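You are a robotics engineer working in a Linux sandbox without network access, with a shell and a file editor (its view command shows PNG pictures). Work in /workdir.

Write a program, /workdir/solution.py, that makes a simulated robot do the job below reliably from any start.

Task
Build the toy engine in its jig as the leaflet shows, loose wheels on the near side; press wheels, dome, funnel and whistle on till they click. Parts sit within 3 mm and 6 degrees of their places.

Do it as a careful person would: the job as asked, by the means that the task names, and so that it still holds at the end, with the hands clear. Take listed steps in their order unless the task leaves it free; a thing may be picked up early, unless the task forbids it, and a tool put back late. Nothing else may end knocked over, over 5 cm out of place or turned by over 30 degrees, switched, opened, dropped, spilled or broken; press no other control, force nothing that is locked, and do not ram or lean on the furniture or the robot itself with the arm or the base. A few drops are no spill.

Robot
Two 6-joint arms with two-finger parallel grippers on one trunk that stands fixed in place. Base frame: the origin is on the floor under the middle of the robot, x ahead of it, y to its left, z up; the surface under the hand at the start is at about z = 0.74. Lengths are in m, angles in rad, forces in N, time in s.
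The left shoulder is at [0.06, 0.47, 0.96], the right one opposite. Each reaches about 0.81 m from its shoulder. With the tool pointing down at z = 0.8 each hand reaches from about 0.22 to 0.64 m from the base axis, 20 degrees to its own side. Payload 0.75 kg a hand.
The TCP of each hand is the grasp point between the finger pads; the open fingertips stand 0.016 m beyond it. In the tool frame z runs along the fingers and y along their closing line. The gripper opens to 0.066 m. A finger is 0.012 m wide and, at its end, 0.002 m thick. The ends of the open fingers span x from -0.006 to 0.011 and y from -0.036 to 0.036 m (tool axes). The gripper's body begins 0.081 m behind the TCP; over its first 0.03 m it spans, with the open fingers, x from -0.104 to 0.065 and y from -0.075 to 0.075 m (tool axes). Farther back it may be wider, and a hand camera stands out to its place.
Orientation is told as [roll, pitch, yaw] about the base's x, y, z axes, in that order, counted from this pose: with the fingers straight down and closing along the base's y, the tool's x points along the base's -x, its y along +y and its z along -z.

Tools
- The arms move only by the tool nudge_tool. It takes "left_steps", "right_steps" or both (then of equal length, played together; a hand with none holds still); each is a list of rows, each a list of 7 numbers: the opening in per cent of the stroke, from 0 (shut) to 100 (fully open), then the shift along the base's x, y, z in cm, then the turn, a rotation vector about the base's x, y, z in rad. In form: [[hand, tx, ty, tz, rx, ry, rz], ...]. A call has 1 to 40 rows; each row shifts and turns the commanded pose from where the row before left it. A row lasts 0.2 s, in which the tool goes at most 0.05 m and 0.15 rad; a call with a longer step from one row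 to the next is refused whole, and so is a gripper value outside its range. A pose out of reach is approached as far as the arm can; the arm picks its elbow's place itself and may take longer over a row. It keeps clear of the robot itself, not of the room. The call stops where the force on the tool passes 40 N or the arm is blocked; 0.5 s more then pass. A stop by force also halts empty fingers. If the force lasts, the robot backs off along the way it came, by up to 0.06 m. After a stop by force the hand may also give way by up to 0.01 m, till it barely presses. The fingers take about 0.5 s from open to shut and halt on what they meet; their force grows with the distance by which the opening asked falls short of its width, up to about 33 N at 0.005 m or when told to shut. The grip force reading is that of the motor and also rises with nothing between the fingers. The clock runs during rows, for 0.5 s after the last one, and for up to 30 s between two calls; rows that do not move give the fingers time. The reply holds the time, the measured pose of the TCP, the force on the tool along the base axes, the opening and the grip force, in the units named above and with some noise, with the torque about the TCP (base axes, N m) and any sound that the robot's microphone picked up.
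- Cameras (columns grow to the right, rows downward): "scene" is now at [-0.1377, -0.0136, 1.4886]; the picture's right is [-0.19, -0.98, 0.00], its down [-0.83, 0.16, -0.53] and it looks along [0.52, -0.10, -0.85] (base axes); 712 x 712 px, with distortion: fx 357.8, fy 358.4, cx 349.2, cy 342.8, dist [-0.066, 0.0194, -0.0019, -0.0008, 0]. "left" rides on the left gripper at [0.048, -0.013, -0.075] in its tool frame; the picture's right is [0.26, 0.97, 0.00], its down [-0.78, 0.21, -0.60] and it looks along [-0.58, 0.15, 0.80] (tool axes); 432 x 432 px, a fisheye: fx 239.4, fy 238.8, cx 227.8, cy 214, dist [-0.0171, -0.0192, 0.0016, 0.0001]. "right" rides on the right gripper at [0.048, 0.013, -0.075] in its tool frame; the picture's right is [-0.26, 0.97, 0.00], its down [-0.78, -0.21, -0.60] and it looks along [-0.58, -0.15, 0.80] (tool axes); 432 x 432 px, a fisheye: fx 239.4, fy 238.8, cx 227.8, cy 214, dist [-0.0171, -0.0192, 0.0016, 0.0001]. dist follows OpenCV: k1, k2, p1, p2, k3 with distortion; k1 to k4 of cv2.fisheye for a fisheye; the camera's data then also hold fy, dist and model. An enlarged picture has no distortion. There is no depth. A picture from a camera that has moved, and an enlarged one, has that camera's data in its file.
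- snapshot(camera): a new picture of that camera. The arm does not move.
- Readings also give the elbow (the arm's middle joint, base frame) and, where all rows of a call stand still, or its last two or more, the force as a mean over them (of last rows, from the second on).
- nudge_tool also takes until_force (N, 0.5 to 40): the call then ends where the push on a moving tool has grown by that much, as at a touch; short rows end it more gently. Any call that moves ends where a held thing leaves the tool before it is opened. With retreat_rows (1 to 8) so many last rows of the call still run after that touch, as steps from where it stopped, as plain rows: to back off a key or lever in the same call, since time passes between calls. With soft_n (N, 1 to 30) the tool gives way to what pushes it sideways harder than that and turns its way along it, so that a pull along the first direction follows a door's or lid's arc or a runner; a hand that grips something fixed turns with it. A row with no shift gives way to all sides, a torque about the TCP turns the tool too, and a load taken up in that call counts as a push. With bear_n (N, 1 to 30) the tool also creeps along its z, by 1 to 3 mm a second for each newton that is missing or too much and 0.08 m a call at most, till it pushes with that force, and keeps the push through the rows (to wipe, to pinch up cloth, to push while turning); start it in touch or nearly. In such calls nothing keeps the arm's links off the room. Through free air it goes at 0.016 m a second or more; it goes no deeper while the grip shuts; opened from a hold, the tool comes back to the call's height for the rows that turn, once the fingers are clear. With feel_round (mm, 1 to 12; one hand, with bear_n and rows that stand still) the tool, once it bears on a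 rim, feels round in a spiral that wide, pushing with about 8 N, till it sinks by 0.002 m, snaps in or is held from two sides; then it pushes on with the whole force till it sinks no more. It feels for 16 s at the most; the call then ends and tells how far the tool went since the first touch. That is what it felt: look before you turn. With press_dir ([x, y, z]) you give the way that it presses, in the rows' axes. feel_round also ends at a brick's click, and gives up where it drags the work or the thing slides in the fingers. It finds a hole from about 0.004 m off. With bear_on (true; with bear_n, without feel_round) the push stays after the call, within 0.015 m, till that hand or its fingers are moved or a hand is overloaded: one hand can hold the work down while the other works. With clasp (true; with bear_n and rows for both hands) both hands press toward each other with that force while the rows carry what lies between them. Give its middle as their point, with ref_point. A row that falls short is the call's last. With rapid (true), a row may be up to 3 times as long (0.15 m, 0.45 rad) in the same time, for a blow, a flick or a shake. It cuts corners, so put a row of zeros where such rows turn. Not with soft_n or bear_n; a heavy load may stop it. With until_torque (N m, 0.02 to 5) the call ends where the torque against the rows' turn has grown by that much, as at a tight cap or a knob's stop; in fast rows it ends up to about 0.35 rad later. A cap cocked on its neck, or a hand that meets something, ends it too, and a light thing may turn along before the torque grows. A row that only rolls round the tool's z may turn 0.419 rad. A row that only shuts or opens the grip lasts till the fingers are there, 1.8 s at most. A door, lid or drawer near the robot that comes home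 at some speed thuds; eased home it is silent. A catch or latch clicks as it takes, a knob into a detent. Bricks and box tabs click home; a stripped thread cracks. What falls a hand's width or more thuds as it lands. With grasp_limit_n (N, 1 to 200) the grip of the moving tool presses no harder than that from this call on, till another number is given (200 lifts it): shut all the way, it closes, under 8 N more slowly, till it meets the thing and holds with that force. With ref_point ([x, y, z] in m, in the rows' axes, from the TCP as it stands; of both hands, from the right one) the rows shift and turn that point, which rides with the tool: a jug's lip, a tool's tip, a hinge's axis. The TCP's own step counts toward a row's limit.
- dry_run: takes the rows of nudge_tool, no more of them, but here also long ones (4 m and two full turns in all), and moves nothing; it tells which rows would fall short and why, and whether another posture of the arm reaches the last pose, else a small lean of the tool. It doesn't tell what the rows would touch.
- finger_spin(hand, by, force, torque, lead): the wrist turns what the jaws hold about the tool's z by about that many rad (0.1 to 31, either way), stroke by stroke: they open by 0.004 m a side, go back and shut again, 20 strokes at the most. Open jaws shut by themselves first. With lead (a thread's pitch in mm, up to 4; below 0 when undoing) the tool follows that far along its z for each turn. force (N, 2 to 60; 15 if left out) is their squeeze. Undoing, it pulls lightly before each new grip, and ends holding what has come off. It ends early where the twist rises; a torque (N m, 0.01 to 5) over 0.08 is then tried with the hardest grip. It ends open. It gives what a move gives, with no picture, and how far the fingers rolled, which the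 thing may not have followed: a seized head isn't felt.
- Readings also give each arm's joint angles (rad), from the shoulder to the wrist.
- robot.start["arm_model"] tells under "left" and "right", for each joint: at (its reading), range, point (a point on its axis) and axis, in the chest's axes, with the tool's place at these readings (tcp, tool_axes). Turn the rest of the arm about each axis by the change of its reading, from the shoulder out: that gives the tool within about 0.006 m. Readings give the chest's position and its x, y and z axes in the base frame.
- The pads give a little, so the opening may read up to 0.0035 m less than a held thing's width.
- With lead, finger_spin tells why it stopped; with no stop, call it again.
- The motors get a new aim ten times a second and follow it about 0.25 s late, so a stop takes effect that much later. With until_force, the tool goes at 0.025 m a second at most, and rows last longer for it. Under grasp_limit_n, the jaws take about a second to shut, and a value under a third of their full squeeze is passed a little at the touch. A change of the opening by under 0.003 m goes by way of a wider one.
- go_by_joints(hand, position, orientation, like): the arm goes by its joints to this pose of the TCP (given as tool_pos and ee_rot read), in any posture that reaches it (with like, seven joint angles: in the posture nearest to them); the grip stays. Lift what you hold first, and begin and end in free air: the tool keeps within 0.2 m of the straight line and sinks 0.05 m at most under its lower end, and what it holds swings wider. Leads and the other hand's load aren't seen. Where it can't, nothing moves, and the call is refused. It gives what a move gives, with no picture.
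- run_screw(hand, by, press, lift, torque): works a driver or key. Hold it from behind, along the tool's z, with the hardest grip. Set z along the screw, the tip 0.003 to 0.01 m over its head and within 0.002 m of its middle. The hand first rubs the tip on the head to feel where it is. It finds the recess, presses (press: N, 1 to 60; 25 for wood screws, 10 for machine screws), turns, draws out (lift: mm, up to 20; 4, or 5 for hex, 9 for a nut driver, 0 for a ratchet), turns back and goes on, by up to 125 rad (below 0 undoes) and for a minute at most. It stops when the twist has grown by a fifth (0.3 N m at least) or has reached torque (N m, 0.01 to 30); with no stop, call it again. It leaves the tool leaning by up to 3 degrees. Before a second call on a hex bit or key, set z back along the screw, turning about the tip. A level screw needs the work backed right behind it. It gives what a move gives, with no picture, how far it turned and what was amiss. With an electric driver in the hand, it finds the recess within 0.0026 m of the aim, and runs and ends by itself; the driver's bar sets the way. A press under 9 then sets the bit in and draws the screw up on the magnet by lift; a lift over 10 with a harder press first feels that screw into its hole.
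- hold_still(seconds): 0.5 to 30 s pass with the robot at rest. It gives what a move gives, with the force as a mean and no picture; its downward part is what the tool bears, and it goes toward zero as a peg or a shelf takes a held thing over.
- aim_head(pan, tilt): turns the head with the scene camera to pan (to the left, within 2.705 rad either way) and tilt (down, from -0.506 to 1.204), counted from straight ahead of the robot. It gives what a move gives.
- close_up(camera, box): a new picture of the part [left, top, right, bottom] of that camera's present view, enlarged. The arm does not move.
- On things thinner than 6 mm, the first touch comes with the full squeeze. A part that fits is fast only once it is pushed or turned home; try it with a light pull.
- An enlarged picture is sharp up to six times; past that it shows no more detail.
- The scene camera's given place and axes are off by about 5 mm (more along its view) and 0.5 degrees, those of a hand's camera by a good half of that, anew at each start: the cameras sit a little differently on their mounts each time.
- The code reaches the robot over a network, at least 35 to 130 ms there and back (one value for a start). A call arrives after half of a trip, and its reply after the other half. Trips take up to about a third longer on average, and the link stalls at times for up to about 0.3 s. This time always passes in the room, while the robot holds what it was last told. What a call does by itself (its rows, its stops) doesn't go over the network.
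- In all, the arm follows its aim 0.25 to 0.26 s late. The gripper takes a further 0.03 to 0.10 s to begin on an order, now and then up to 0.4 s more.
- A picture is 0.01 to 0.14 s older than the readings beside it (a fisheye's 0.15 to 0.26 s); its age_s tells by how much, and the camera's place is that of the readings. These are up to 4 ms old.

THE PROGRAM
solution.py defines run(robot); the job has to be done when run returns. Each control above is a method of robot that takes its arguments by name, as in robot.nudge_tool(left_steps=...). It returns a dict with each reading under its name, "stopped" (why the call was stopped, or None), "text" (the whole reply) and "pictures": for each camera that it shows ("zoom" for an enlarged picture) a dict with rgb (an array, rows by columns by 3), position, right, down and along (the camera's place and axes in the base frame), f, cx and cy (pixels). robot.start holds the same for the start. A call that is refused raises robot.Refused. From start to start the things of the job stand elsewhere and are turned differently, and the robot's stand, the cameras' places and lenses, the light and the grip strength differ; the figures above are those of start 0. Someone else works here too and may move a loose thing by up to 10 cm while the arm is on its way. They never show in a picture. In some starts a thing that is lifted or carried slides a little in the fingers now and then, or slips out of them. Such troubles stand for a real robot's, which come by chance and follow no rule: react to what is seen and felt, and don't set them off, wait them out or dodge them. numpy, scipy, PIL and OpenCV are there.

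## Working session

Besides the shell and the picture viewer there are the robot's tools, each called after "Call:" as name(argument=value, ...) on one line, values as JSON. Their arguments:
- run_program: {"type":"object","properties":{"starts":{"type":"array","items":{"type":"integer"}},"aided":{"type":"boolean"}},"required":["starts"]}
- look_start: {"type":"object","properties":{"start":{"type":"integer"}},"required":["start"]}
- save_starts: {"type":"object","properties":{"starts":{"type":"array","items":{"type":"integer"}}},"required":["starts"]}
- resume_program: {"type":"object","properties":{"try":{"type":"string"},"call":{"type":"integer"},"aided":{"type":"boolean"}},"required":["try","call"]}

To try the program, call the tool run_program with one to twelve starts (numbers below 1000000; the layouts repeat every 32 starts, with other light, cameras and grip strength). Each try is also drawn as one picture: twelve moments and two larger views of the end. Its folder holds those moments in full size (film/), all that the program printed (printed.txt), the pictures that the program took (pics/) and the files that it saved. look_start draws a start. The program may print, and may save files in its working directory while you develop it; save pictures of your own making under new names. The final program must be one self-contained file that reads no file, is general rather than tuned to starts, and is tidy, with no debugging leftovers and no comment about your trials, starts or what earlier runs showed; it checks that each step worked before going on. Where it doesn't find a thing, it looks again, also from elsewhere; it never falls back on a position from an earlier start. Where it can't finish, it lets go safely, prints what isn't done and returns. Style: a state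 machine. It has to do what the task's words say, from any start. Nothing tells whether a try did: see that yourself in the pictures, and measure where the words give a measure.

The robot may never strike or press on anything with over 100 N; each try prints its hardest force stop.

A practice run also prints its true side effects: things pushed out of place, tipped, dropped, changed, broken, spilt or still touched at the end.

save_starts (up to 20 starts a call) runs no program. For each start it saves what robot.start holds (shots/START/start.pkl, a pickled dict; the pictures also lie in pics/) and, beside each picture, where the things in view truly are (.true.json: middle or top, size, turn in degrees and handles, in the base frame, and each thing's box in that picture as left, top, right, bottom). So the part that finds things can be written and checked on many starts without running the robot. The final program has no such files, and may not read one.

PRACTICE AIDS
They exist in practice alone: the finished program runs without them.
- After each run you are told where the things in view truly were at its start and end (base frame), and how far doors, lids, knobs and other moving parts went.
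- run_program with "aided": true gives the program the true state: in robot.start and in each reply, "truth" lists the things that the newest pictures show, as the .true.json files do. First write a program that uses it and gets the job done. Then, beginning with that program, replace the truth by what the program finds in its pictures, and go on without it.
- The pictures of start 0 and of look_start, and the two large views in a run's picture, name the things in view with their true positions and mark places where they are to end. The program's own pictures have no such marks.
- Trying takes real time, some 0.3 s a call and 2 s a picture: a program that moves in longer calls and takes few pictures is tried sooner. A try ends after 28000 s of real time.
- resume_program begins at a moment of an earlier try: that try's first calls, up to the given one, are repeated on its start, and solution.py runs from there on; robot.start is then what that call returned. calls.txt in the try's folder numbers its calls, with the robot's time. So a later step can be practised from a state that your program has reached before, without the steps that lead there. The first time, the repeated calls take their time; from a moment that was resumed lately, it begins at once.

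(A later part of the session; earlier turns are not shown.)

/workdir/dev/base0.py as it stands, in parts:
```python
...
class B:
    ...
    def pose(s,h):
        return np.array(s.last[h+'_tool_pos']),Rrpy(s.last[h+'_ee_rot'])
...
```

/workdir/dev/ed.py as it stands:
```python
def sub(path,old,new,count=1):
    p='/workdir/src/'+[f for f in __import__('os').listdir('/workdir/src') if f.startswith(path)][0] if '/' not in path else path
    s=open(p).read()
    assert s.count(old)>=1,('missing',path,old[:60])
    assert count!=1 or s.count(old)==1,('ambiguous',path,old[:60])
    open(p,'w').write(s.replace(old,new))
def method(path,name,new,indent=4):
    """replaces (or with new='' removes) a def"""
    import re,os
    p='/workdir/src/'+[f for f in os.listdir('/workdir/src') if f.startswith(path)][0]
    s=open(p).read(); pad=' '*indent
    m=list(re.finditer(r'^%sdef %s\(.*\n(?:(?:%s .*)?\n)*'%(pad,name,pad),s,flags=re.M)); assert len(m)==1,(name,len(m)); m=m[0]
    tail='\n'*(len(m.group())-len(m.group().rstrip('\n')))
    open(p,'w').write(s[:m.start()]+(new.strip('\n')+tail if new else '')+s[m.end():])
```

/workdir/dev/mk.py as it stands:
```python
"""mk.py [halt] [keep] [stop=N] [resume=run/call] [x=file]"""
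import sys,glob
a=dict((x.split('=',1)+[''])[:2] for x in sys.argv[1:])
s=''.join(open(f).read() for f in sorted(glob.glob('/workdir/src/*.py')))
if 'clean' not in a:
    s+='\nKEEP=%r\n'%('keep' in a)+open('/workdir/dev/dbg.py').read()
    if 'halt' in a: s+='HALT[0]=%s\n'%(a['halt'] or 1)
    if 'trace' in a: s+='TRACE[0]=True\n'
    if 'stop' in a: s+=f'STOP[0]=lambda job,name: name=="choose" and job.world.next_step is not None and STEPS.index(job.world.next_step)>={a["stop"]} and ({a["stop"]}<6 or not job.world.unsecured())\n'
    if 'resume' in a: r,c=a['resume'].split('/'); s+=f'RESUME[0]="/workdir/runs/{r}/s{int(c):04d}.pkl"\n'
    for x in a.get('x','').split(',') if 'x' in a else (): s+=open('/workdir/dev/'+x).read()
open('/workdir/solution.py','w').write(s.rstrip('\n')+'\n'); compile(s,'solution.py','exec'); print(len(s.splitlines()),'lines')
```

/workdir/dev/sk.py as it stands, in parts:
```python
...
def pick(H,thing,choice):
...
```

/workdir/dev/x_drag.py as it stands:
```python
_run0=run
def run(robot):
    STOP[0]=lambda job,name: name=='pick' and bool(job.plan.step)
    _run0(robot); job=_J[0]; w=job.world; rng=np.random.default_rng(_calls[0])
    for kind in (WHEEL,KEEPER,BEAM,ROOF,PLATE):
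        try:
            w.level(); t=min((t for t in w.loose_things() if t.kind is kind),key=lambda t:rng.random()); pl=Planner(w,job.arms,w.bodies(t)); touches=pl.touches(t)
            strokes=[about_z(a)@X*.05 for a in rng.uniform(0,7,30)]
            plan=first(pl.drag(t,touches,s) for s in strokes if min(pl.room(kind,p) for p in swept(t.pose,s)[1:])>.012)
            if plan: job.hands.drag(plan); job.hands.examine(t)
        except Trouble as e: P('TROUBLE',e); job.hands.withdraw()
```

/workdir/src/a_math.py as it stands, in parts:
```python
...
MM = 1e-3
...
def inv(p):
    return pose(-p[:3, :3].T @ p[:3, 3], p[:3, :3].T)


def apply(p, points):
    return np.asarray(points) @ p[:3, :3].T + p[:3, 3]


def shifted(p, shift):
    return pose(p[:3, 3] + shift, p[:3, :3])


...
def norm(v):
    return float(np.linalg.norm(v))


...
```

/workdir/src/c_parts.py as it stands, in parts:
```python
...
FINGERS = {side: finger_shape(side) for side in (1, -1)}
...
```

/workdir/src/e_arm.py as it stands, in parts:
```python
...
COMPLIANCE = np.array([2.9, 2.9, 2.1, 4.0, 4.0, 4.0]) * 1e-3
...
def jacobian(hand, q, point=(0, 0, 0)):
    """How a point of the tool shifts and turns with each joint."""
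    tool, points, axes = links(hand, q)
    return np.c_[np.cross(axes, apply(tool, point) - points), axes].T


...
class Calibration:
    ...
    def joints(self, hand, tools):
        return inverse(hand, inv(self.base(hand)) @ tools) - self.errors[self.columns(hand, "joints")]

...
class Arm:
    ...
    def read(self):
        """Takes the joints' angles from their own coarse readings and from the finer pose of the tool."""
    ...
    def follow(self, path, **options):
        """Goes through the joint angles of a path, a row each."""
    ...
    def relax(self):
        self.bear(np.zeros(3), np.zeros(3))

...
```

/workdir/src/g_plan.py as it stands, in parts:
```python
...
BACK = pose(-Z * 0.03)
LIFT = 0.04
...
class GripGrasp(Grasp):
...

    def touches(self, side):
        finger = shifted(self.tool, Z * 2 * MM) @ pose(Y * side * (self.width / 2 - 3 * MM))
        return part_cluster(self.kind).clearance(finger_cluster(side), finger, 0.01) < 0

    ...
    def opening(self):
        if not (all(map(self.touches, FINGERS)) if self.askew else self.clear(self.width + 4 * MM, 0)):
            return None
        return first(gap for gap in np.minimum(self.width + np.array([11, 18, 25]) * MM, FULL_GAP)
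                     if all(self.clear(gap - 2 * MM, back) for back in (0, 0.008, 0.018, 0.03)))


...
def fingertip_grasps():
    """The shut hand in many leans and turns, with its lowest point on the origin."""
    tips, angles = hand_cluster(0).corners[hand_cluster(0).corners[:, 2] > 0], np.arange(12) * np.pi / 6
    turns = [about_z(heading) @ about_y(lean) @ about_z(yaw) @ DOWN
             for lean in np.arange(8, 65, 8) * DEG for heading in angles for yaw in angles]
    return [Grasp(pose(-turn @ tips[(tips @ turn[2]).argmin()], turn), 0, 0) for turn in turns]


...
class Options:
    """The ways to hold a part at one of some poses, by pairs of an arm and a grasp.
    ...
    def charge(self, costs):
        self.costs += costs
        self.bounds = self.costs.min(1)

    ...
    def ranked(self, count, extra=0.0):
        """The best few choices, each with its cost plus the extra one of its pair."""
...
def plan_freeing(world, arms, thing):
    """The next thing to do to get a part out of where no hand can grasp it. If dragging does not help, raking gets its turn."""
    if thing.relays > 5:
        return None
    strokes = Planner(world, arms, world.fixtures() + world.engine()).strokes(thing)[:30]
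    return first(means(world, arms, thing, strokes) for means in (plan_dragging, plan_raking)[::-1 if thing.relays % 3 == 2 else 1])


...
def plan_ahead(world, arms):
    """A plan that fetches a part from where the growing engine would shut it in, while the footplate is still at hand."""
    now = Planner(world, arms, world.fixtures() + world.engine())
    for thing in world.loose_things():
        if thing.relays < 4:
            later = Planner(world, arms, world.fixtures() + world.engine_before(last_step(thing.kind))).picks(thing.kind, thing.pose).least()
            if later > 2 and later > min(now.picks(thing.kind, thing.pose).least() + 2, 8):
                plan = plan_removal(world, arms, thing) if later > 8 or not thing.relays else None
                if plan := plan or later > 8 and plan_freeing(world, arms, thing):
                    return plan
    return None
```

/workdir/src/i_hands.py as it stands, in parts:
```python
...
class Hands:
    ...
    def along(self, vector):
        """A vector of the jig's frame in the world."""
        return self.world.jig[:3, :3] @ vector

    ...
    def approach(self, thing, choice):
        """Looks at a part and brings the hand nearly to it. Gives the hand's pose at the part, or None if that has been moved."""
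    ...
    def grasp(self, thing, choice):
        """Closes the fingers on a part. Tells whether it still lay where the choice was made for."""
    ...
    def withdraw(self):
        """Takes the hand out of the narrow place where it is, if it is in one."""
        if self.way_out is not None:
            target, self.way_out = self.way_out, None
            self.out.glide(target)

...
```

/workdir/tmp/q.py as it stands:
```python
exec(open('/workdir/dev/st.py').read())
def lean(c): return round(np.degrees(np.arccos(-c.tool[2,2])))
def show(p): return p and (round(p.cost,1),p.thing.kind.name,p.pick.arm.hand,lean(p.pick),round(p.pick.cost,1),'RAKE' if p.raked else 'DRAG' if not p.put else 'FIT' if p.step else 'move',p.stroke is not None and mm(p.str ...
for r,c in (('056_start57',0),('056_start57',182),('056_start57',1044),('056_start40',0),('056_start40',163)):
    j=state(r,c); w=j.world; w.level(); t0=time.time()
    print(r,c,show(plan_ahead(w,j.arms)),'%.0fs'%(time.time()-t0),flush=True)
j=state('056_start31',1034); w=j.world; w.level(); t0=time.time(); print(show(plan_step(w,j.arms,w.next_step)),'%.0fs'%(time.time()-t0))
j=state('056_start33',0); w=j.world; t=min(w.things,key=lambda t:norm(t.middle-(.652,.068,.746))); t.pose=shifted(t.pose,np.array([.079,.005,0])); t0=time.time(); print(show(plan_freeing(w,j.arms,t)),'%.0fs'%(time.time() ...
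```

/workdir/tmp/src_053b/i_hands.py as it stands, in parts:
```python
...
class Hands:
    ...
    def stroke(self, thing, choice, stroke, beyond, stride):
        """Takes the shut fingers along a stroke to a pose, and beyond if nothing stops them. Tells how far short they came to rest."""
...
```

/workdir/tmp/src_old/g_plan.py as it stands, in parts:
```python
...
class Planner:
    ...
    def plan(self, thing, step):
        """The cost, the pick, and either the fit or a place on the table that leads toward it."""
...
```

```bash
cd /workdir; for s in 40 8 57 33; do echo == $s; grep -E "DRAGGED|PLAN|TROUBLE" runs/058_start$s/o.txt | sed "s/  */ /g; s/\[ /[/g; s/\[the axle at +52 mm\]//; s/'[a-z ]*', //g" | cut -c1-210; done; sed -n '/ DRAG call/,/DRAGGED/p' runs/058_start40/o.txt | sed 's/  */ /g; s/\[ /[/g; s/sides.*F/F/' | head -40 | cut -c1-130
```

```text
== 40
 194 PLAN s99  buffer beam at [462. -10.] right lean 32 cost 10.2 DRAG [45. -66.] 12s
 251 DRAGGED True buffer beam touch [6. -18. 10.] stroke [45. -66.] hand [46. -66. -1.] [([0.458, -0.01, 0.75], 0, -178.0)] [([0.459, -0.011, 0.75], 0, -179.0)]
 269 PLAN s150  buffer beam at [461. -7.] right lean 32 cost 8.6 DRAG [73. -108.] 5s
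 296 DRAGGED True buffer beam touch [8. -17. 8.] stroke [73. -108.] hand [0. -6. 0.] [([0.459, -0.011, 0.75], 0, -179.0)] [([0.459, -0.011, 0.75], 0, -178.0)]
 314 PLAN s180  buffer beam at [460. -9.] right lean 32 cost 9.6 DRAG [59. -87.] 23s
 379 DRAGGED True buffer beam touch [7. -18. 8.] stroke [59. -87.] hand [59. -90. 1.] [([0.459, -0.011, 0.75], 0, -178.0)] [([0.461, -0.013, 0.75], 0, -179.0)]
 397 PLAN s228  buffer beam at [465. -10.] left lean 40 cost 6.8 DRAG [44. 67.] 11s
 446 DRAGGED True buffer beam touch [4. 19. 10.] stroke [44. 67.] hand [41. 69. 1.] [([0.461, -0.013, 0.75], 0, -179.0)] [([0.461, -0.012, 0.75], 0, -179.0)]
 481 PLAN s278  buffer beam at [465. -9.] left lean 40 cost 7.1 DRAG [44. 67.] 6s
 529 DRAGGED True buffer beam touch [4. 19. 10.] stroke [44. 67.] hand [45. 66. 1.] [([0.461, -0.012, 0.75], 0, -179.0)] [([0.461, -0.011, 0.75], 0, -178.0)]
 564 PLAN s333  footplate at [316. -89.] right lean 30>60 w 58.0 cost 0.4+8.5 RAKE buffer beam [21. -103.] 16s
 666 PLAN s392  axle at [253. 265.] left lean 45>45 w 8.0 cost 1.0+1.2 FIT 1s
 697 DRAGGED True wheel touch [0. -0. 6.] stroke [11. 49.] hand [9. 52. 1.] [([0.581, 0.269, 0.746], 0, -10.0)] [([0.582, 0.273, 0.746], 0, -10.0)]
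 732 DRAGGED True keeper touch [0. 0. 9.] stroke [-24. 44.] hand [-25. 44. 3.] [([0.347, 0.094, 0.749], 0, 30.0)] [([0.343, 0.102, 0.749], 0, 30.0)]
 777 DRAGGED True roof touch [0. 0. 5.] stroke [-12. -49.] hand [-14. -49. 1.] [([0.361, -0.278, 0.745], 0, 152.0)] [([0.358, -0.294, 0.745], 0, 152.0)]
 813 DRAGGED True footplate touch [0. 0. 5.] stroke [16. -47.] hand [15. -48. 0.] [([0.315, -0.089, 0.745], 0, -103.0)] [([0.318, -0.097, 0.745], 0, -103.0)]
== 8
 191 PLAN s97  buffer beam at [461. -15.] right lean 32 cost 10.3 DRAG [44. -67.] 11s
 245 DRAGGED True buffer beam touch [6. -18. 10.] stroke [44. -67.] hand [42. -68. -1.] [([0.458, -0.01, 0.75], 0, -178.0)] [([0.458, -0.011, 0.75], 0, -178.0)]
 262 PLAN s143  buffer beam at [461. -15.] left lean 40 cost 11.0 DRAG [21. 103.] 10s
 312 DRAGGED True buffer beam touch [4. 19. 10.] stroke [21. 103.] hand [19. 102. 1.] [([0.458, -0.011, 0.75], 0, -178.0)] [([0.459, 0.0, 0.75], 0, -178.0)]
 330 PLAN s190  buffer beam at [463. -5.] left lean 32 cost 4.7 DRAG [45. 66.] 23s
 386 DRAGGED True buffer beam touch [4. 19. 10.] stroke [45. 66.] hand [36. 53. 1.] [([0.459, 0.0, 0.75], 0, -178.0)] [([0.459, 0.0, 0.75], 0, -178.0)]
 406 PLAN s232  buffer beam at [464. -4.] left lean 32 cost 4.9 DRAG [45. 66.] 9s
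 453 DRAGGED True buffer beam touch [3. 19. 10.] stroke [45. 66.] hand [45. 67. 1.] [([0.459, 0.0, 0.75], 0, -178.0)] [([0.461, 0.001, 0.75], 0, -176.0)]
 495 PLAN s285  buffer beam at [465. -3.] left lean 40 cost 4.5 DRAG [45. 66.] 6s
 537 DRAGGED True buffer beam touch [3. 19. 10.] stroke [45. 66.] hand [46. 65. 1.] [([0.461, 0.001, 0.75], 0, -176.0)] [([0.462, 0.002, 0.75], 0, -176.0)]
 578 PLAN s335  buffer beam at [466. -2.] left lean 32 cost 5.8 DRAG [55. -0.] 19s
 630 DRAGGED True buffer beam touch [3. 19. 10.] stroke [55. -0.] hand [55. 3. 1.] [([0.462, 0.002, 0.75], 0, -176.0)] [([0.459, 0.002, 0.75], 0, -177.0)]
 693 TROUBLE there is no way to fit the axle at +52 mm
 749 TROUBLE there is no way to fit the axle at +52 mm
 804 TROUBLE there is no way to fit the axle at +52 mm
 836 DRAGGED True wheel touch [0. 0. 6.] stroke [-13. 48.] hand [-15. 51. 2.] [([0.361, 0.287, 0.746], 0, -33.0)] [([0.346, 0.333, 0.746], 0, -35.0)]
 871 DRAGGED True keeper touch [0. 0. 9.] stroke [47. 16.] hand [47. 18. 2.] [([0.232, 0.18, 0.749], 0, 56.0)] [([0.278, 0.195, 0.749], 0, 56.0)]
 907 DRAGGED True buffer beam touch [-0. 0. 10.] stroke [2. 50.] hand [-3. 52. 1.] [([0.578, 0.09, 0.75], 0, -24.0)] [([0.58, 0.138, 0.75], 0, -34.0)]
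 951 DRAGGED True roof touch [0. 0. 5.] stroke [24. -44.] hand [23. -48. 1.] [([0.361, -0.278, 0.745], 0, 152.0)] [([0.368, -0.29, 0.745], 0, 152.0)]
 989 DRAGGED True footplate touch [0. 0. 5.] stroke [16. -48.] hand [15. -48. 0.] [([0.311, -0.09, 0.745], 0, -103.0)] [([0.315, -0.099, 0.745], 0, -103.0)]
== 57
 166 PLAN s80  roof at [575. -16.] right lean 32 cost 5.9 DRAG [21. -51.] 6s
 210 DRAGGED True roof touch [3. -7. 5.] stroke [21. -51.] hand [18. -52. -0.] [([0.572, -0.021, 0.745], 0, -47.0)] [([0.593, -0.076, 0.745], 0, -51.0)]
 228 PLAN s121  buffer beam at [568. 66.] left lean 20>20 w 16.0 cost 3.0+0.9 to [262. -71.] 3s
 279 PLAN s156  axle at [331. 236.] left lean 45>45 w 8.0 cost 1.0+1.2 FIT 1s
 313 DRAGGED True wheel touch [0. -0. 6.] stroke [44. 24.] hand [46. 14. 2.] [([0.355, 0.466, 0.746], 0, -146.0)] [([0.396, 0.489, 0.746], 0, -138.0)]
 353 DRAGGED True keeper touch [-0. 0. 9.] stroke [-50. -7.] hand [-49. -5. 1.] [([0.399, 0.067, 0.749], 0, -78.0)] [([0.357, 0.062, 0.749], 0, -76.0)]
 405 DRAGGED True buffer beam touch [-0. 0. 10.] stroke [-14. 48.] hand [-12. 50. 2.] [([0.258, -0.08, 0.75], 0, -22.0)] [([0.244, -0.032, 0.75], 0, -13.0)]
 446 DRAGGED True roof touch [0. 0. 5.] stroke [37. -34.] hand [38. -32. 0.] [([0.593, -0.076, 0.745], 0, -51.0)] [([0.63, -0.107, 0.745], 0, -49.0)]
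 486 DRAGGED True footplate touch [0. 0. 5.] stroke [-23. 44.] hand [-20. 49. 1.] [([0.342, -0.112, 0.745], 0, 39.0)] [([0.332, -0.089, 0.745], 0, 40.0)]
== 33
 165 PLAN s80  wheel at [652. 68.] left lean 43>43 w 44.0 cost 2.5+1.1 to [311. 143.] 2s
 210 PLAN s108  buffer beam at [590. 44.] left lean 48 cost 5.6 DRAG [28. 127.] 3s
 256 DRAGGED True buffer beam touch [-4. 19. 10.] stroke [28. 127.] hand [24. 128. 1.] [([0.588, 0.051, 0.75], 0, 180.0)] [([0.588, 0.051, 0.75], 0, 180.0)]
 292 PLAN s166  buffer beam at [589. 43.] left lean 48 cost 5.5 DRAG [28. 127.] 2s
 338 DRAGGED True buffer beam touch [-4. 19. 10.] stroke [28. 127.] hand [27. 129. 1.] [([0.588, 0.051, 0.75], 0, 180.0)] [([0.588, 0.051, 0.75], 0, 180.0)]
 374 PLAN s224  footplate at [419. -52.] right lean 45>65 w 58.0 cost 1.5+4.0 RAKE buffer beam [17. 78.] 8s
 491 PLAN s288  buffer beam at [610. 114.] left lean 25>25 w 16.0 cost 1.7+1.2 to [311. -57.] 1s
 530 PLAN s315  axle at [454. 504.] left lean 45>45 w 8.0 cost 1.0+1.2 FIT 1s
 562 DRAGGED True wheel touch [0. 0. 6.] stroke [22. -45.] hand [23. -47. 2.] [([0.309, 0.145, 0.746], 0, -86.0)] [([0.332, 0.102, 0.746], 0, -93.0)]
 599 DRAGGED True keeper touch [-0. 0. 9.] stroke [45. 22.] hand [43. 23. 0.] [([0.584, 0.23, 0.749], 0, -10.0)] [([0.595, 0.232, 0.748], 90, -175.0)]
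 632 DRAGGED True buffer beam touch [-0. 0. 10.] stroke [-35. -36.] hand [-36. -34. 1.] [([0.441, 0.275, 0.75], 0, -49.0)] [([0.416, 0.251, 0.75], 0, -49.0)]
 665 DRAGGED True roof touch [0. -0. 5.] stroke [10. -49.] hand [-0. -4. -1.] [([0.732, -0.426, 0.745], 0, -164.0)] [([0.731, -0.426, 0.745], 0, -163.0)]
 194 DRAG call 99 real 216
 223 locate buffer beam v29 0.92/37 True [0.2 0.7 -0.7 0. 0. 0.2]
 f107 pads [39.8 16. 39.1] lag [-0.7 0.5 -0.4] dq [1. -3. 8. 3. -7. -3.] F [0.3, 1.2, 2.1] gap 0.0
 226 locate buffer beam v30 1.00/24 True [-0.4 0.3 -0.3 0. -0. -0.3]
 f110 pads [33.8 24.1 23.6] lag [-1.7 -0. -0.3] dq [2. 3. -5. -1. 9. 4.] F [-10.9, -6.6, 2.2] gap 0.0
 f111 pads [37. 25.3 23.9] lag [0. 1.1 -0.4] dq [1. 11. -22. -2. 13. 11.] F [-4.6, -2.7, 1.2] gap 0.0
 f112 pads [36.3 23.3 21. ] lag [0.2 -0.2 -3.3] dq [1. 12. -14. -6. 6. 10.] F [6.4, 5.1, 0.0] gap 0.0
 f113 pads [35. 23.6 21.1] lag [-0.2 -0.8 -4.3] dq [0. 12. -10. -5. 4. 8.] F [0.3, 0.4, -0.4] gap 0.0
 f114 pads [34.8 23.6 21.2] lag [-1.1 -1.5 -6.5] dq [1. 11. -3. -6. -0. 8.] F [-1.4, 0.2, -0.3] gap 0.0
 f115 pads [34.8 23.7 22.7] lag [-1.9 -2.1 -7.3] dq [1. 11. -0. -6. 2. 10.] F [-5.8, -4.6, -0.9] gap 0.0
 231 settle n 5 [0.7 0.4 1.3 5.1 -12.4 0.3]
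 f116 pads [35.6 24.9 24.2] lag [-0.9 -2.5 -3.9] dq [-2. 8. -4. -3. 9. 7.] F [-8.0, -5.9, 1.0] gap 0.0
 f117 pads [35.7 25.9 25. ] lag [0.5 -0.7 -1.1] dq [-1. 6. -9. -1. 6. -0.] F [-8.9, -6.5, 1.2] gap 0.0
 f118 pads [35.2 25.8 24.7] lag [0.5 -0.4 0.6] dq [-2. 6. -14. -1. 12. 2.] F [-3.1, -2.7, 1.9] gap 0.0
 233 adv False n 3 end -4.0 miss [-0.8 0.2 -4.1 -6.6 -6.3 -15.9] lag [0.6 -0.4 0.6]
 f119 pads [33.7 24.6 20.6] lag [-0.4 -0. -0.4] dq [0. 8. -16. -2. 14. 3.] F [-10.9, -7.5, 2.3] gap 0.0
 234 bear [-0. -0. -3.] moved [-1.5 -1.2 -4. ] F [-10.9, -7.5, 2.3]
 f120 pads [37.1 20.2 20.8] lag [-0.3 0.5 -0.2] dq [1. 7. -14. -2. 10. 0.] F [9.3, 7.1, -3.3] gap 0.0
 f121 pads [41.5 13.9 20.5] lag [0.8 -0.8 -0.5] dq [-2. 6. -12. -3. 9. 2.] F [11.7, 7.9, -4.2] gap 0.0
 f122 pads [44.3 9. 20.9] lag [0.3 -0.7 -0.1] dq [-1. 6. -13. -3. 12. 6.] F [5.8, 4.5, -3.8] gap 0.0
 f123 pads [47.3 4.7 21.3] lag [-0. -0. 0.3] dq [-0. 6. -14. -2. 12. 3.] F [7.6, 4.7, -3.1] gap 0.0
 f124 pads [50.7 -0.6 21.5] lag [0.2 -0.2 0.5] dq [-1. 6. -15. -2. 13. 3.] F [4.1, 2.5, -3.1] gap 0.0
 f125 pads [54.9 -5.8 21.7] lag [0.9 -0.5 0.3] dq [-2. 6. -13. -2. 10. -1.] F [6.0, 3.7, -3.9] gap 0.0
 f126 pads [58.2 -10.5 21.6] lag [0.9 -0.3 0.2] dq [0. 4. -12. -7. 7. 1.] F [-4.4, -1.9, 1.4] gap 0.0
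 f127 pads [60.8 -15.8 20.5] lag [0.2 -0.6 -0.9] dq [0. 5. -9. -6. 6. 5.] F [-11.3, -6.6, 1.8] gap 0.0
 f128 pads [64.9 -20.6 20.6] lag [0.9 -0.5 -0.7] dq [0. 5. -10. -7. 5. 2.] F [-5.7, -3.4, 1.5] gap 0.0
 f129 pads [67.5 -25.8 21. ] lag [0.2 -0.6 -0.4] dq [1. 5. -10. -7. 8. 4.] F [-13.3, -6.7, 1.9] gap 0.0
 f130 pads [71.4 -31.1 20.9] lag [0.7 -1. -0.5] dq [-0. 6. -13. -8. 9. 5.] F [-11.5, -6.6, 1.7] gap 0.0
 f131 pads [74.9 -36. 20.4] lag [0.9 -0.9 -1. ] dq [-0. 8. -14. -7. 8. 6.] F [-9.7, -5.3, 1.7] gap 0.0
 f132 pads [78. -40.4 20.9] lag [0.6 -0.4 -0.5] dq [1. 6. -13. -6. 7. 6.] F [-11.1, -5.5, 1.5] gap 0.0
 f133 pads [78.1 -40.7 20.9] lag [0. 0.4 -0.5] dq [2. 6. -12. -6. 7. 3.] F [-8.9, -5.6, 2.2] gap 0.0
 f134 pads [78.7 -42.8 20.9] lag [0.1 -0.9 -0.5] dq [0. 6. -12. -7. 10. 4.] F [-11.5, -6.3, 1.1] gap 0.0
 249 adv True n 15 end 0.0 miss [-0.6 0.9 -0.3 6. 0.1 1.2] lag [0.1 -0.7 -0.5]
 f135 pads [79. -42.9 20.5] lag [0.1 0.1 -0.4] dq [0. 12. -23. -2. 16. 11.] F [-6.9, -3.6, 2.3] gap 0.0
 f136 pads [88.8 -58. 44. ] lag [1.1 -1.7 -1.9] dq [-3. 6. -7. -3. 3. 1.] F [-0.6, 0.4, -3.0] gap 0.0
 251 DRAGGED True buffer beam touch [6. -18. 10.] stroke [45. -66.] hand [46. -66. -1.] [('fer beam', [0.458, -0.01, 0.75], 0, -17
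 269 DRAG call 150 real 299
 286 locate buffer beam v40 0.81/33 True [0. -2. 0.1 0. 0. -71.7]
 f156 pads [40.7 14.3 37.7] lag [0.6 -0.1 0.7] dq [1. -2. -1. -5. -1. 5.] F [10.8, 7.6, -3.1] gap 0.4
 288 locate buffer beam v41 0.79/26 True [0.6 -0.1 0.2 0. 0. -24.7]
```

```bash
cd /workdir; cat > tmp/e.py <<'E'
exec(open('/workdir/dev/ed.py').read())
method('g','touches','''
    def touches(self, thing):
        """The best few ways to press the shut fingertips on a part's top: in its middle, or else toward its rim."""
        corners = apply(thing.pose, thing.kind.corners)
        top = corners[corners[:, 2] > corners[:, 2].max() - 0.5 * MM]
        offsets = [0.32 * axis * np.ptp(top @ axis) for axis in np.r_[thing.pose[:3, :3].T, -thing.pose[:3, :3].T]]
        places = np.array([pose(top.mean(0) + offset) for offset in [0] + [offset for offset in offsets if norm(offset) > 7 * MM]])
        options = Options(self, list(itertools.product(self.arms, fingertip_grasps())), places, Z * LIFT, False)
        options.charge(1.5 * (np.arange(len(places)) > 0))
        return options.ranked(24)
''')
method('e','bear','''
    def loaded(self, q, force, point):
        """Where to steer the joints so that, in a posture, a point of the tool presses with a force on what it rests against."""
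        return q + COMPLIANCE * (jacobian(self.hand, q, point)[:3].T @ force)

    def bear(self, force, point):
        self.follow(np.linspace(self.goal, self.loaded(self.q, force, point), 4)[1:], soft_n=30)

    def wipe(self, tools, force, point):
        """Goes through some poses while a point of the tool presses with a force."""
        self.follow([self.loaded(q, force, point) for q in self.calibration.joints(self.hand, np.array(tools))], soft_n=30)
''')
method('i','drag','''
    def drag(self, plan):
        """Presses the shut fingertips on a part and draws it along. Tells whether it still lay where the plan was made for."""
        arm, thing, tip = plan.pick.arm, plan.thing, inv(plan.pick.grasp.tool)[:3, 3]
        if (target := self.approach(thing, plan.pick)) is None:
            return False
        thing.relays, thing.pushed = thing.relays + 1, True
        for force in (0, 4, 8):
            arm.wipe([target], -Z * force, tip)
        arm.wipe(swept(target, plan.stroke, 4 * MM), -Z * 8, tip)
        arm.relax()
        self.way_out, thing.pose = shifted(arm.tool @ BACK, Z * 0.01), shifted(thing.pose, plan.stroke)
        self.withdraw()
        return True
''')
method('g','swept','''
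def swept(place, stroke, spacing=0.013):
    """Closely spaced poses along a straight stroke."""
    return [shifted(place, stroke * share) for share in np.linspace(0, 1, int(norm(stroke) / spacing) + 2)]
''',indent=0)
E
python3 tmp/e.py; python3 dev/mk.py halt=2 trace x=x_drag.py
```

```text
2838 linesTraceback (most recent call last):
  File "/workdir/tmp/e.py", line 2, in <module>
    method('g','touches','''
    ~~~~~~^^^^^^^^^^^^^^^^^^
        def touches(self, thing):
        ^^^^^^^^^^^^^^^^^^^^^^^^^
    ...<7 lines>...
            return options.ranked(24)
            ^^^^^^^^^^^^^^^^^^^^^^^^^
    ''')
    ^^^^
  File "<string>", line 12, in method
AssertionError: ('touches', 2)
```

Call:
run_program(starts=[40,8,33], aided=true)

```text
start 40: the program ran to its end; ended at 851 s after 521 calls; force stops 0; side effects: none; picture: runs/059_start40/film.png
truly, at the start (base frame, m): wheeled axle middle [0.541, 0.361, 0.773], turned 130.0 degrees; walnut keeper middle [0.523, 0.16, 0.749], turned 174.0 degrees; wheeled axle middle [0.402, 0.193, 0.773], turned 144.0 degrees; walnut keeper middle [0.232, 0.18, 0.749], turned 56.0 degrees; wheeled axle middle [0.249, 0.266, 0.773], turned -94.0 degrees; walnut keeper middle [0.347, 0.094, 0.749], turned 30.0 degrees; yellow buffer beam middle [0.458, -0.01, 0.75], turned -178.0 degrees; yellow buffer beam middle [0.578, 0.09, 0.75], turned -24.0 degrees; walnut footplate middle [0.311, -0.09, 0.745], turned -103.0 degrees; green boiler middle [0.554, -0.256, 0.762], turned -102.0 degrees; black smokebox middle [0.492, -0.514, 0.762], turned 109.0 degrees; blue cab middle [0.316, -0.393, 0.773], turned 43.0 degrees; white cab roof middle [0.361, -0.278, 0.745], turned 152.0 degrees; loose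 red wheel middle [0.567, 0.005, 0.746], turned -154.0 degrees; loose red wheel middle [0.581, 0.269, 0.746], turned -10.0 degrees; loose red wheel middle [0.361, 0.287, 0.746], turned -33.0 degrees
truly, at the end (base frame, m): wheeled axle middle [0.541, 0.361, 0.773], turned 130.0 degrees; walnut keeper middle [0.523, 0.16, 0.749], turned 174.0 degrees; wheeled axle middle [0.402, 0.193, 0.773], turned 144.0 degrees; walnut keeper middle [0.232, 0.18, 0.749], turned 57.0 degrees; wheeled axle middle [0.249, 0.266, 0.773], turned -94.0 degrees; walnut keeper middle [0.347, 0.094, 0.749], turned 30.0 degrees; yellow buffer beam middle [0.48, 0.02, 0.748], turned -19.0 degrees; yellow buffer beam middle [0.578, 0.09, 0.75], turned -24.0 degrees; walnut footplate middle [0.308, -0.098, 0.745], turned -103.0 degrees; green boiler middle [0.554, -0.256, 0.762], turned -102.0 degrees; black smokebox middle [0.492, -0.514, 0.762], turned 109.0 degrees; blue cab middle [0.316, -0.393, 0.773], turned 43.0 degrees; white cab roof middle [0.341, -0.269, 0.745], turned 152.0 degrees; loose red wheel middle [0.567, 0.005, 0.746], turned -154.0 degrees; loose red wheel middle [0.498, 0.255, 0.746], turned 12.0 degrees; loose red wheel middle [0.361, 0.287, 0.746], turned -33.0 degrees

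start 8: the program ran to its end; ended at 724 s after 454 calls; force stops 0; side effects: none; picture: runs/059_start8/film.png
truly, at the start (base frame, m): wheeled axle middle [0.541, 0.361, 0.773], turned 130.0 degrees; walnut keeper middle [0.523, 0.16, 0.749], turned 174.0 degrees; wheeled axle middle [0.402, 0.193, 0.773], turned 144.0 degrees; walnut keeper middle [0.232, 0.18, 0.749], turned 56.0 degrees; wheeled axle middle [0.249, 0.266, 0.773], turned -94.0 degrees; walnut keeper middle [0.347, 0.094, 0.749], turned 30.0 degrees; yellow buffer beam middle [0.578, 0.09, 0.75], turned -24.0 degrees; walnut footplate middle [0.311, -0.09, 0.745], turned -103.0 degrees; green boiler middle [0.554, -0.256, 0.762], turned -102.0 degrees; black smokebox middle [0.492, -0.514, 0.762], turned 109.0 degrees; blue cab middle [0.316, -0.393, 0.773], turned 43.0 degrees; white cab roof middle [0.361, -0.278, 0.745], turned 152.0 degrees; loose red wheel middle [0.567, 0.005, 0.746], turned -154.0 degrees; loose red wheel middle [0.581, 0.269, 0.746], turned -10.0 degrees; loose red wheel middle [0.361, 0.287, 0.746], turned -33.0 degrees; yellow dome middle [0.439, -0.254, 0.752], turned 57.0 degrees
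truly, at the end (base frame, m): wheeled axle middle [0.541, 0.361, 0.773], turned 130.0 degrees; walnut keeper middle [0.523, 0.16, 0.749], turned 174.0 degrees; wheeled axle middle [0.402, 0.193, 0.773], turned 144.0 degrees; walnut keeper middle [0.282, 0.18, 0.749], turned 56.0 degrees; wheeled axle middle [0.249, 0.266, 0.773], turned -94.0 degrees; walnut keeper middle [0.347, 0.094, 0.749], turned 30.0 degrees; yellow buffer beam middle [0.469, -0.011, 0.748], turned -81.0 degrees; yellow buffer beam middle [0.578, 0.09, 0.75], turned -24.0 degrees; walnut footplate middle [0.3, -0.109, 0.745], turned -119.0 degrees; green boiler middle [0.554, -0.256, 0.762], turned -102.0 degrees; black smokebox middle [0.492, -0.514, 0.762], turned 109.0 degrees; blue cab middle [0.316, -0.393, 0.773], turned 43.0 degrees; white cab roof middle [0.367, -0.289, 0.745], turned 152.0 degrees; loose red wheel middle [0.567, 0.005, 0.746], turned -154.0 degrees; loose red wheel middle [0.581, 0.269, 0.746], turned -10.0 degrees; loose red wheel middle [0.389, 0.325, 0.746], turned -31.0 degrees
Setback: something holds the right hand up.

start 33: the program ran to its end; ended at 675 s after 430 calls; force stops 0; side effects: none; picture: runs/059_start33/film.png
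truly, at the start (base frame, m): wheeled axle middle [0.618, -0.066, 0.773], turned 66.0 degrees; walnut keeper middle [0.584, 0.23, 0.749], turned -10.0 degrees; wheeled axle middle [0.42, 0.122, 0.773], turned -171.0 degrees; walnut keeper middle [0.441, 0.432, 0.749], turned -87.0 degrees; wheeled axle middle [0.446, 0.507, 0.773], turned -6.0 degrees; walnut keeper middle [0.529, 0.46, 0.749], turned -53.0 degrees; yellow buffer beam middle [0.588, 0.051, 0.75], turned 180.0 degrees; yellow buffer beam middle [0.441, 0.275, 0.75], turned -49.0 degrees; walnut footplate middle [0.42, -0.047, 0.745], turned -96.0 degrees; green boiler middle [0.626, -0.235, 0.762], turned 77.0 degrees; black smokebox middle [0.428, -0.427, 0.762], turned 47.0 degrees; blue cab middle [0.465, -0.223, 0.773], turned -142.0 degrees; white cab roof middle [0.732, -0.426, 0.745], turned -164.0 degrees; loose red wheel middle [0.65, 0.076, 0.746], turned 140.0 degrees; loose red wheel middle [0.633, 0.339, 0.746], turned -63.0 degrees; loose red wheel middle [0.52, 0.303, 0.746], turned -105.0 degrees
truly, at the end (base frame, m): wheeled axle middle [0.618, -0.066, 0.773], turned 66.0 degrees; walnut keeper middle [0.584, 0.23, 0.749], turned -10.0 degrees; wheeled axle middle [0.42, 0.122, 0.773], turned -171.0 degrees; walnut keeper middle [0.441, 0.432, 0.749], turned -87.0 degrees; wheeled axle middle [0.446, 0.507, 0.773], turned -6.0 degrees; walnut keeper middle [0.536, 0.455, 0.748], turned 133.0 degrees; yellow buffer beam middle [0.317, -0.058, 0.75], turned 151.0 degrees; yellow buffer beam middle [0.434, 0.288, 0.748], turned 133.0 degrees; walnut footplate middle [0.421, -0.046, 0.745], turned -96.0 degrees; green boiler middle [0.626, -0.235, 0.762], turned 77.0 degrees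; black smokebox middle [0.428, -0.427, 0.762], turned 47.0 degrees; blue cab middle [0.465, -0.223, 0.773], turned -142.0 degrees; white cab roof middle [0.737, -0.427, 0.745], turned -164.0 degrees; loose red wheel middle [0.31, 0.145, 0.746], turned -86.0 degrees; loose red wheel middle [0.633, 0.339, 0.746], turned -63.0 degrees; loose red wheel middle [0.518, 0.299, 0.746], turned -104.0 degrees
```

```bash
cd /workdir; for s in 40 8 33; do echo == $s; grep -E "DRAGGED|PLAN|TROUBLE" runs/059_start$s/o.txt | sed "s/  */ /g; s/\[ /[/g; s/\[the axle at +52 mm\]//; s/'[a-z ]*', //g" | cut -c1-210; done
```

```text
== 40
 192 PLAN s98  buffer beam at [462. -10.] right lean 32 cost 10.2 DRAG [45. -66.] 15s
 251 DRAGGED True buffer beam touch [6. -18. 10.] stroke [45. -66.] hand [43. -67. -1.] [([0.458, -0.01, 0.75], 0, -178.0)] [([0.458, -0.01, 0.75], 0, -178.0)]
 269 PLAN s146  buffer beam at [460. -7.] right lean 32 cost 8.5 DRAG [73. -108.] 5s
 320 DRAGGED True buffer beam touch [9. -17. 8.] stroke [73. -108.] hand [71. -110. 4.] [([0.458, -0.01, 0.75], 0, -178.0)] [([0.458, -0.011, 0.75], 0, -178.0)]
 338 PLAN s200  footplate at [316. -89.] right lean 24>46 w 58.0 cost 0.4+8.9 RAKE buffer beam [20. 103.] 19s
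 450 PLAN s263  buffer beam at [466. 16.] left lean 32 cost 4.1 DRAG [44. 67.] 13s
 500 DRAGGED True buffer beam touch [1. 19. 10.] stroke [44. 67.] hand [42. 70. 2.] [([0.462, 0.015, 0.75], 0, -170.0)] [([0.463, 0.016, 0.75], 0, -170.0)]
 517 PLAN s306  buffer beam at [467. 18.] left lean 32 cost 6.3 DRAG [30. 74.] 6s
 560 DRAGGED True buffer beam touch [1. 19. 10.] stroke [30. 74.] hand [29. 75. 2.] [([0.463, 0.016, 0.75], 0, -170.0)] [([0.464, 0.016, 0.75], 0, -168.0)]
 577 PLAN s351  buffer beam at [468. 18.] left lean 32 cost 4.8 DRAG [51. 21.] 26s
 635 DRAGGED True buffer beam touch [0. 0. 10.] stroke [51. 21.] hand [52. 22. 0.] [([0.464, 0.016, 0.75], 0, -168.0)] [([0.48, 0.02, 0.748], 90, -19.0)]
 655 PLAN s391  axle at [253. 265.] left lean 45>45 w 8.0 cost 1.0+1.2 FIT 1s
 671 DRAGGED False wheel touch [0. 0. 6.] stroke [-36. -34.] hand [-82. -12. 0.] [([0.581, 0.269, 0.746], 0, -10.0)] []
 706 DRAGGED True keeper touch [0. 0. 9.] stroke [36. 34.] hand [34. 38. 3.] [([0.232, 0.18, 0.749], 0, 56.0)] [([0.232, 0.18, 0.749], 0, 57.0)]
 728 DRAGGED False buffer beam touch [0. 0. 10.] stroke [40. 29.] hand [1. 1. -2.] [([0.48, 0.02, 0.748], 90, -19.0)] [([0.48, 0.02, 0.748], 90, -19.0)]
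 776 DRAGGED True roof touch [0. -0. 5.] stroke [-46. 20.] hand [-49. 17. 1.] [([0.361, -0.278, 0.745], 0, 152.0)] [([0.341, -0.269, 0.745], 0, 152.0)]
 842 DRAGGED True footplate touch [0. 0. 5.] stroke [-27. -42.] hand [-27. -43. 0.] [([0.313, -0.09, 0.745], 0, -104.0)] [([0.308, -0.098, 0.745], 0, -103.0)]
== 8
 189 PLAN s98  buffer beam at [461. -16.] right lean 32 cost 10.3 DRAG [44. -67.] 15s
 246 DRAGGED True buffer beam touch [6. -18. 10.] stroke [44. -67.] hand [42. -68. -0.] [([0.458, -0.01, 0.75], 0, -178.0)] [([0.462, -0.012, 0.75], 0, -177.0)]
 264 PLAN s144  buffer beam at [466. -16.] left lean 40 cost 8.1 DRAG [31. 74.] 10s
 310 DRAGGED True buffer beam touch [3. 19. 10.] stroke [31. 74.] hand [28. 76. 2.] [([0.462, -0.012, 0.75], 0, -177.0)] [([0.463, -0.012, 0.75], 0, 167.0)]
 349 PLAN s195  footplate at [316. -93.] right lean 30>60 w 58.0 cost 0.4+7.1 RAKE buffer beam [20. -103.] 26s
 416 TROUBLE something holds the right hand up
 454 PLAN s251  buffer beam at [468. -16.] left lean 40 cost 4.9 DRAG [67. 44.] 14s
 505 DRAGGED True buffer beam touch [8. 17. 10.] stroke [67. 44.] hand [66. 46. 2.] [([0.463, -0.012, 0.75], 0, 167.0)] [([0.48, -0.012, 0.748], 90, 12.0)]
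 522 PLAN s296  axle at [255. 260.] left lean 45>45 w 8.0 cost 1.0+1.2 FIT 1s
 556 DRAGGED True wheel touch [0. 0. 6.] stroke [29. 41.] hand [30. 44. 2.] [([0.361, 0.287, 0.746], 0, -33.0)] [([0.389, 0.325, 0.746], 0, -31.0)]
 591 DRAGGED True keeper touch [0. 0. 9.] stroke [50. 2.] hand [49. 2. 2.] [([0.232, 0.18, 0.749], 0, 56.0)] [([0.282, 0.18, 0.749], 0, 56.0)]
 636 DRAGGED True buffer beam touch [8. -17. 10.] stroke [48. -15.] hand [47. -22. 2.] [([0.48, -0.012, 0.748], 90, 12.0)] [([0.469, -0.011, 0.748], 90, -81.0)]
 678 DRAGGED True roof touch [0. 0. 5.] stroke [27. -42.] hand [22. -45. 1.] [([0.361, -0.278, 0.745], 0, 152.0)] [([0.367, -0.289, 0.745], 0, 152.0)]
 715 DRAGGED True footplate touch [-0. -0. 5.] stroke [20. 46.] hand [22. 46. 1.] [([0.292, -0.127, 0.745], 0, -119.0)] [([0.3, -0.109, 0.745], 0, -119.0)]
== 33
 163 PLAN s80  wheel at [652. 68.] left lean 43>43 w 44.0 cost 2.5+1.1 to [311. 143.] 2s
 209 PLAN s108  buffer beam at [590. 44.] left lean 48 cost 5.5 DRAG [28. 127.] 5s
 256 DRAGGED True buffer beam touch [-4. 19. 10.] stroke [28. 127.] hand [26. 127. 1.] [([0.588, 0.051, 0.75], 0, 180.0)] [([0.588, 0.051, 0.75], 0, 180.0)]
 292 PLAN s165  buffer beam at [589. 43.] left lean 48 cost 5.5 DRAG [28. 127.] 2s
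 338 DRAGGED True buffer beam touch [-4. 19. 10.] stroke [28. 127.] hand [26. 129. 0.] [([0.588, 0.051, 0.75], 0, 180.0)] [([0.588, 0.051, 0.75], 0, 180.0)]
 373 PLAN s222  footplate at [419. -52.] right lean 45>65 w 58.0 cost 1.5+4.0 RAKE buffer beam [17. 78.] 8s
 488 PLAN s282  buffer beam at [608. 114.] left lean 25>25 w 16.0 cost 1.6+1.2 to [311. -57.] 1s
 529 PLAN s309  axle at [454. 504.] left lean 45>45 w 8.0 cost 1.0+1.2 FIT 1s
 558 DRAGGED True wheel touch [0. 0. 6.] stroke [-20. -46.] hand [-22. -46. 0.] [([0.52, 0.303, 0.746], 0, -105.0)] [([0.518, 0.299, 0.746], 0, -104.0)]
 590 DRAGGED True keeper touch [-0. 0. 9.] stroke [49. -8.] hand [48. -14. 1.] [([0.529, 0.46, 0.749], 0, -53.0)] [([0.536, 0.455, 0.748], 90, 133.0)]
 621 DRAGGED True buffer beam touch [-0. 0. 10.] stroke [-22. 45.] hand [-25. 44. 1.] [([0.441, 0.275, 0.75], 0, -49.0)] [([0.434, 0.288, 0.748], 90, 133.0)]
 667 DRAGGED True roof touch [0. 0. 5.] stroke [7. -50.] hand [2. -2. -1.] [([0.732, -0.426, 0.745], 0, -164.0)] [([0.737, -0.427, 0.745], 0, -164.0)]
```

```bash
cd /workdir; python3 - <<'E'
exec(open('/workdir/dev/ed.py').read())
sub('g',"    def touches(self, side):","    def meets(self, side):")
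sub('g',"map(self.touches, FINGERS)","map(self.meets, FINGERS)")
sub('g',"        if thing.relays < 4:\n            later","        if thing.relays < 8:\n            later")
sub('g',"    if thing.relays > 5:\n","    if thing.relays > 6:\n")
E
python3 tmp/e.py && python3 dev/mk.py halt=2 trace x=x_drag.py && sed -i "s/^for r,c in (.*/for r,c in (('056_start40',0),('056_start40',163),('059_start33',108)):/; /056_start31/d; /^j=state('056_start33'/d" tmp/q.py && python3 tmp/q.py
```

```text
2843 lines
056_start40 0 (np.float64(15.0), 'footplate', 'right', 30, np.float64(0.4), 'RAKE', array([  21., -103.]), False) 34s
056_start40 163 (np.float64(5.5), 'buffer beam', 'right', 24, np.float64(2.0), 'DRAG', array([30., -6.]), array([ 5.3, 17.8,  9.8])) 9s
059_start33 108 (np.float64(5.8), 'buffer beam', 'left', 32, np.float64(4.4), 'DRAG', array([ 28., 127.]), array([ 0.5, 18.6,  9.8])) 2s
```

```bash
cd /workdir; cat > tmp/e.py <<'E'
exec(open('/workdir/dev/ed.py').read())
method('g','touches','''
    def touches(self, thing):
        """The best few ways to press the shut fingertips on a part's top: in its middle, or else toward its rim."""
        corners, grid = apply(thing.pose, thing.kind.corners), np.array(list(itertools.product((0, 1, -1), repeat=2)))
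        top = corners[corners[:, 2] > corners[:, 2].max() - 0.5 * MM]
        spans = [axis * np.ptp(top @ axis) for axis in sorted(thing.pose[:3, :3].T, key=lambda axis: abs(axis[2]))[:2]]
        places = np.array([pose(top.mean(0) + 0.3 * offset) for offset in grid @ spans])
        options = Options(self, list(itertools.product(self.arms, fingertip_grasps())), places, Z * LIFT, False)
        options.charge(1.5 * np.abs(grid).sum(1))
        return options.ranked(24)
''')
E
python3 tmp/e.py && python3 dev/mk.py halt=2 trace x=x_drag.py && python3 tmp/q.py
```

```text
2843 lines
056_start40 0 (np.float64(11.1), 'buffer beam', 'right', 32, np.float64(5.3), 'DRAG', array([ 45., -66.]), array([  5.5, -17.2,   9.8])) 18s
056_start40 163 (np.float64(5.5), 'buffer beam', 'right', 24, np.float64(1.9), 'DRAG', array([30., -6.]), array([ 5. , 16.7,  9.8])) 10s
059_start33 108 (np.float64(5.9), 'buffer beam', 'left', 48, np.float64(4.5), 'DRAG', array([ 28., 127.]), array([ 0.5, 17.4,  9.8])) 3s
```

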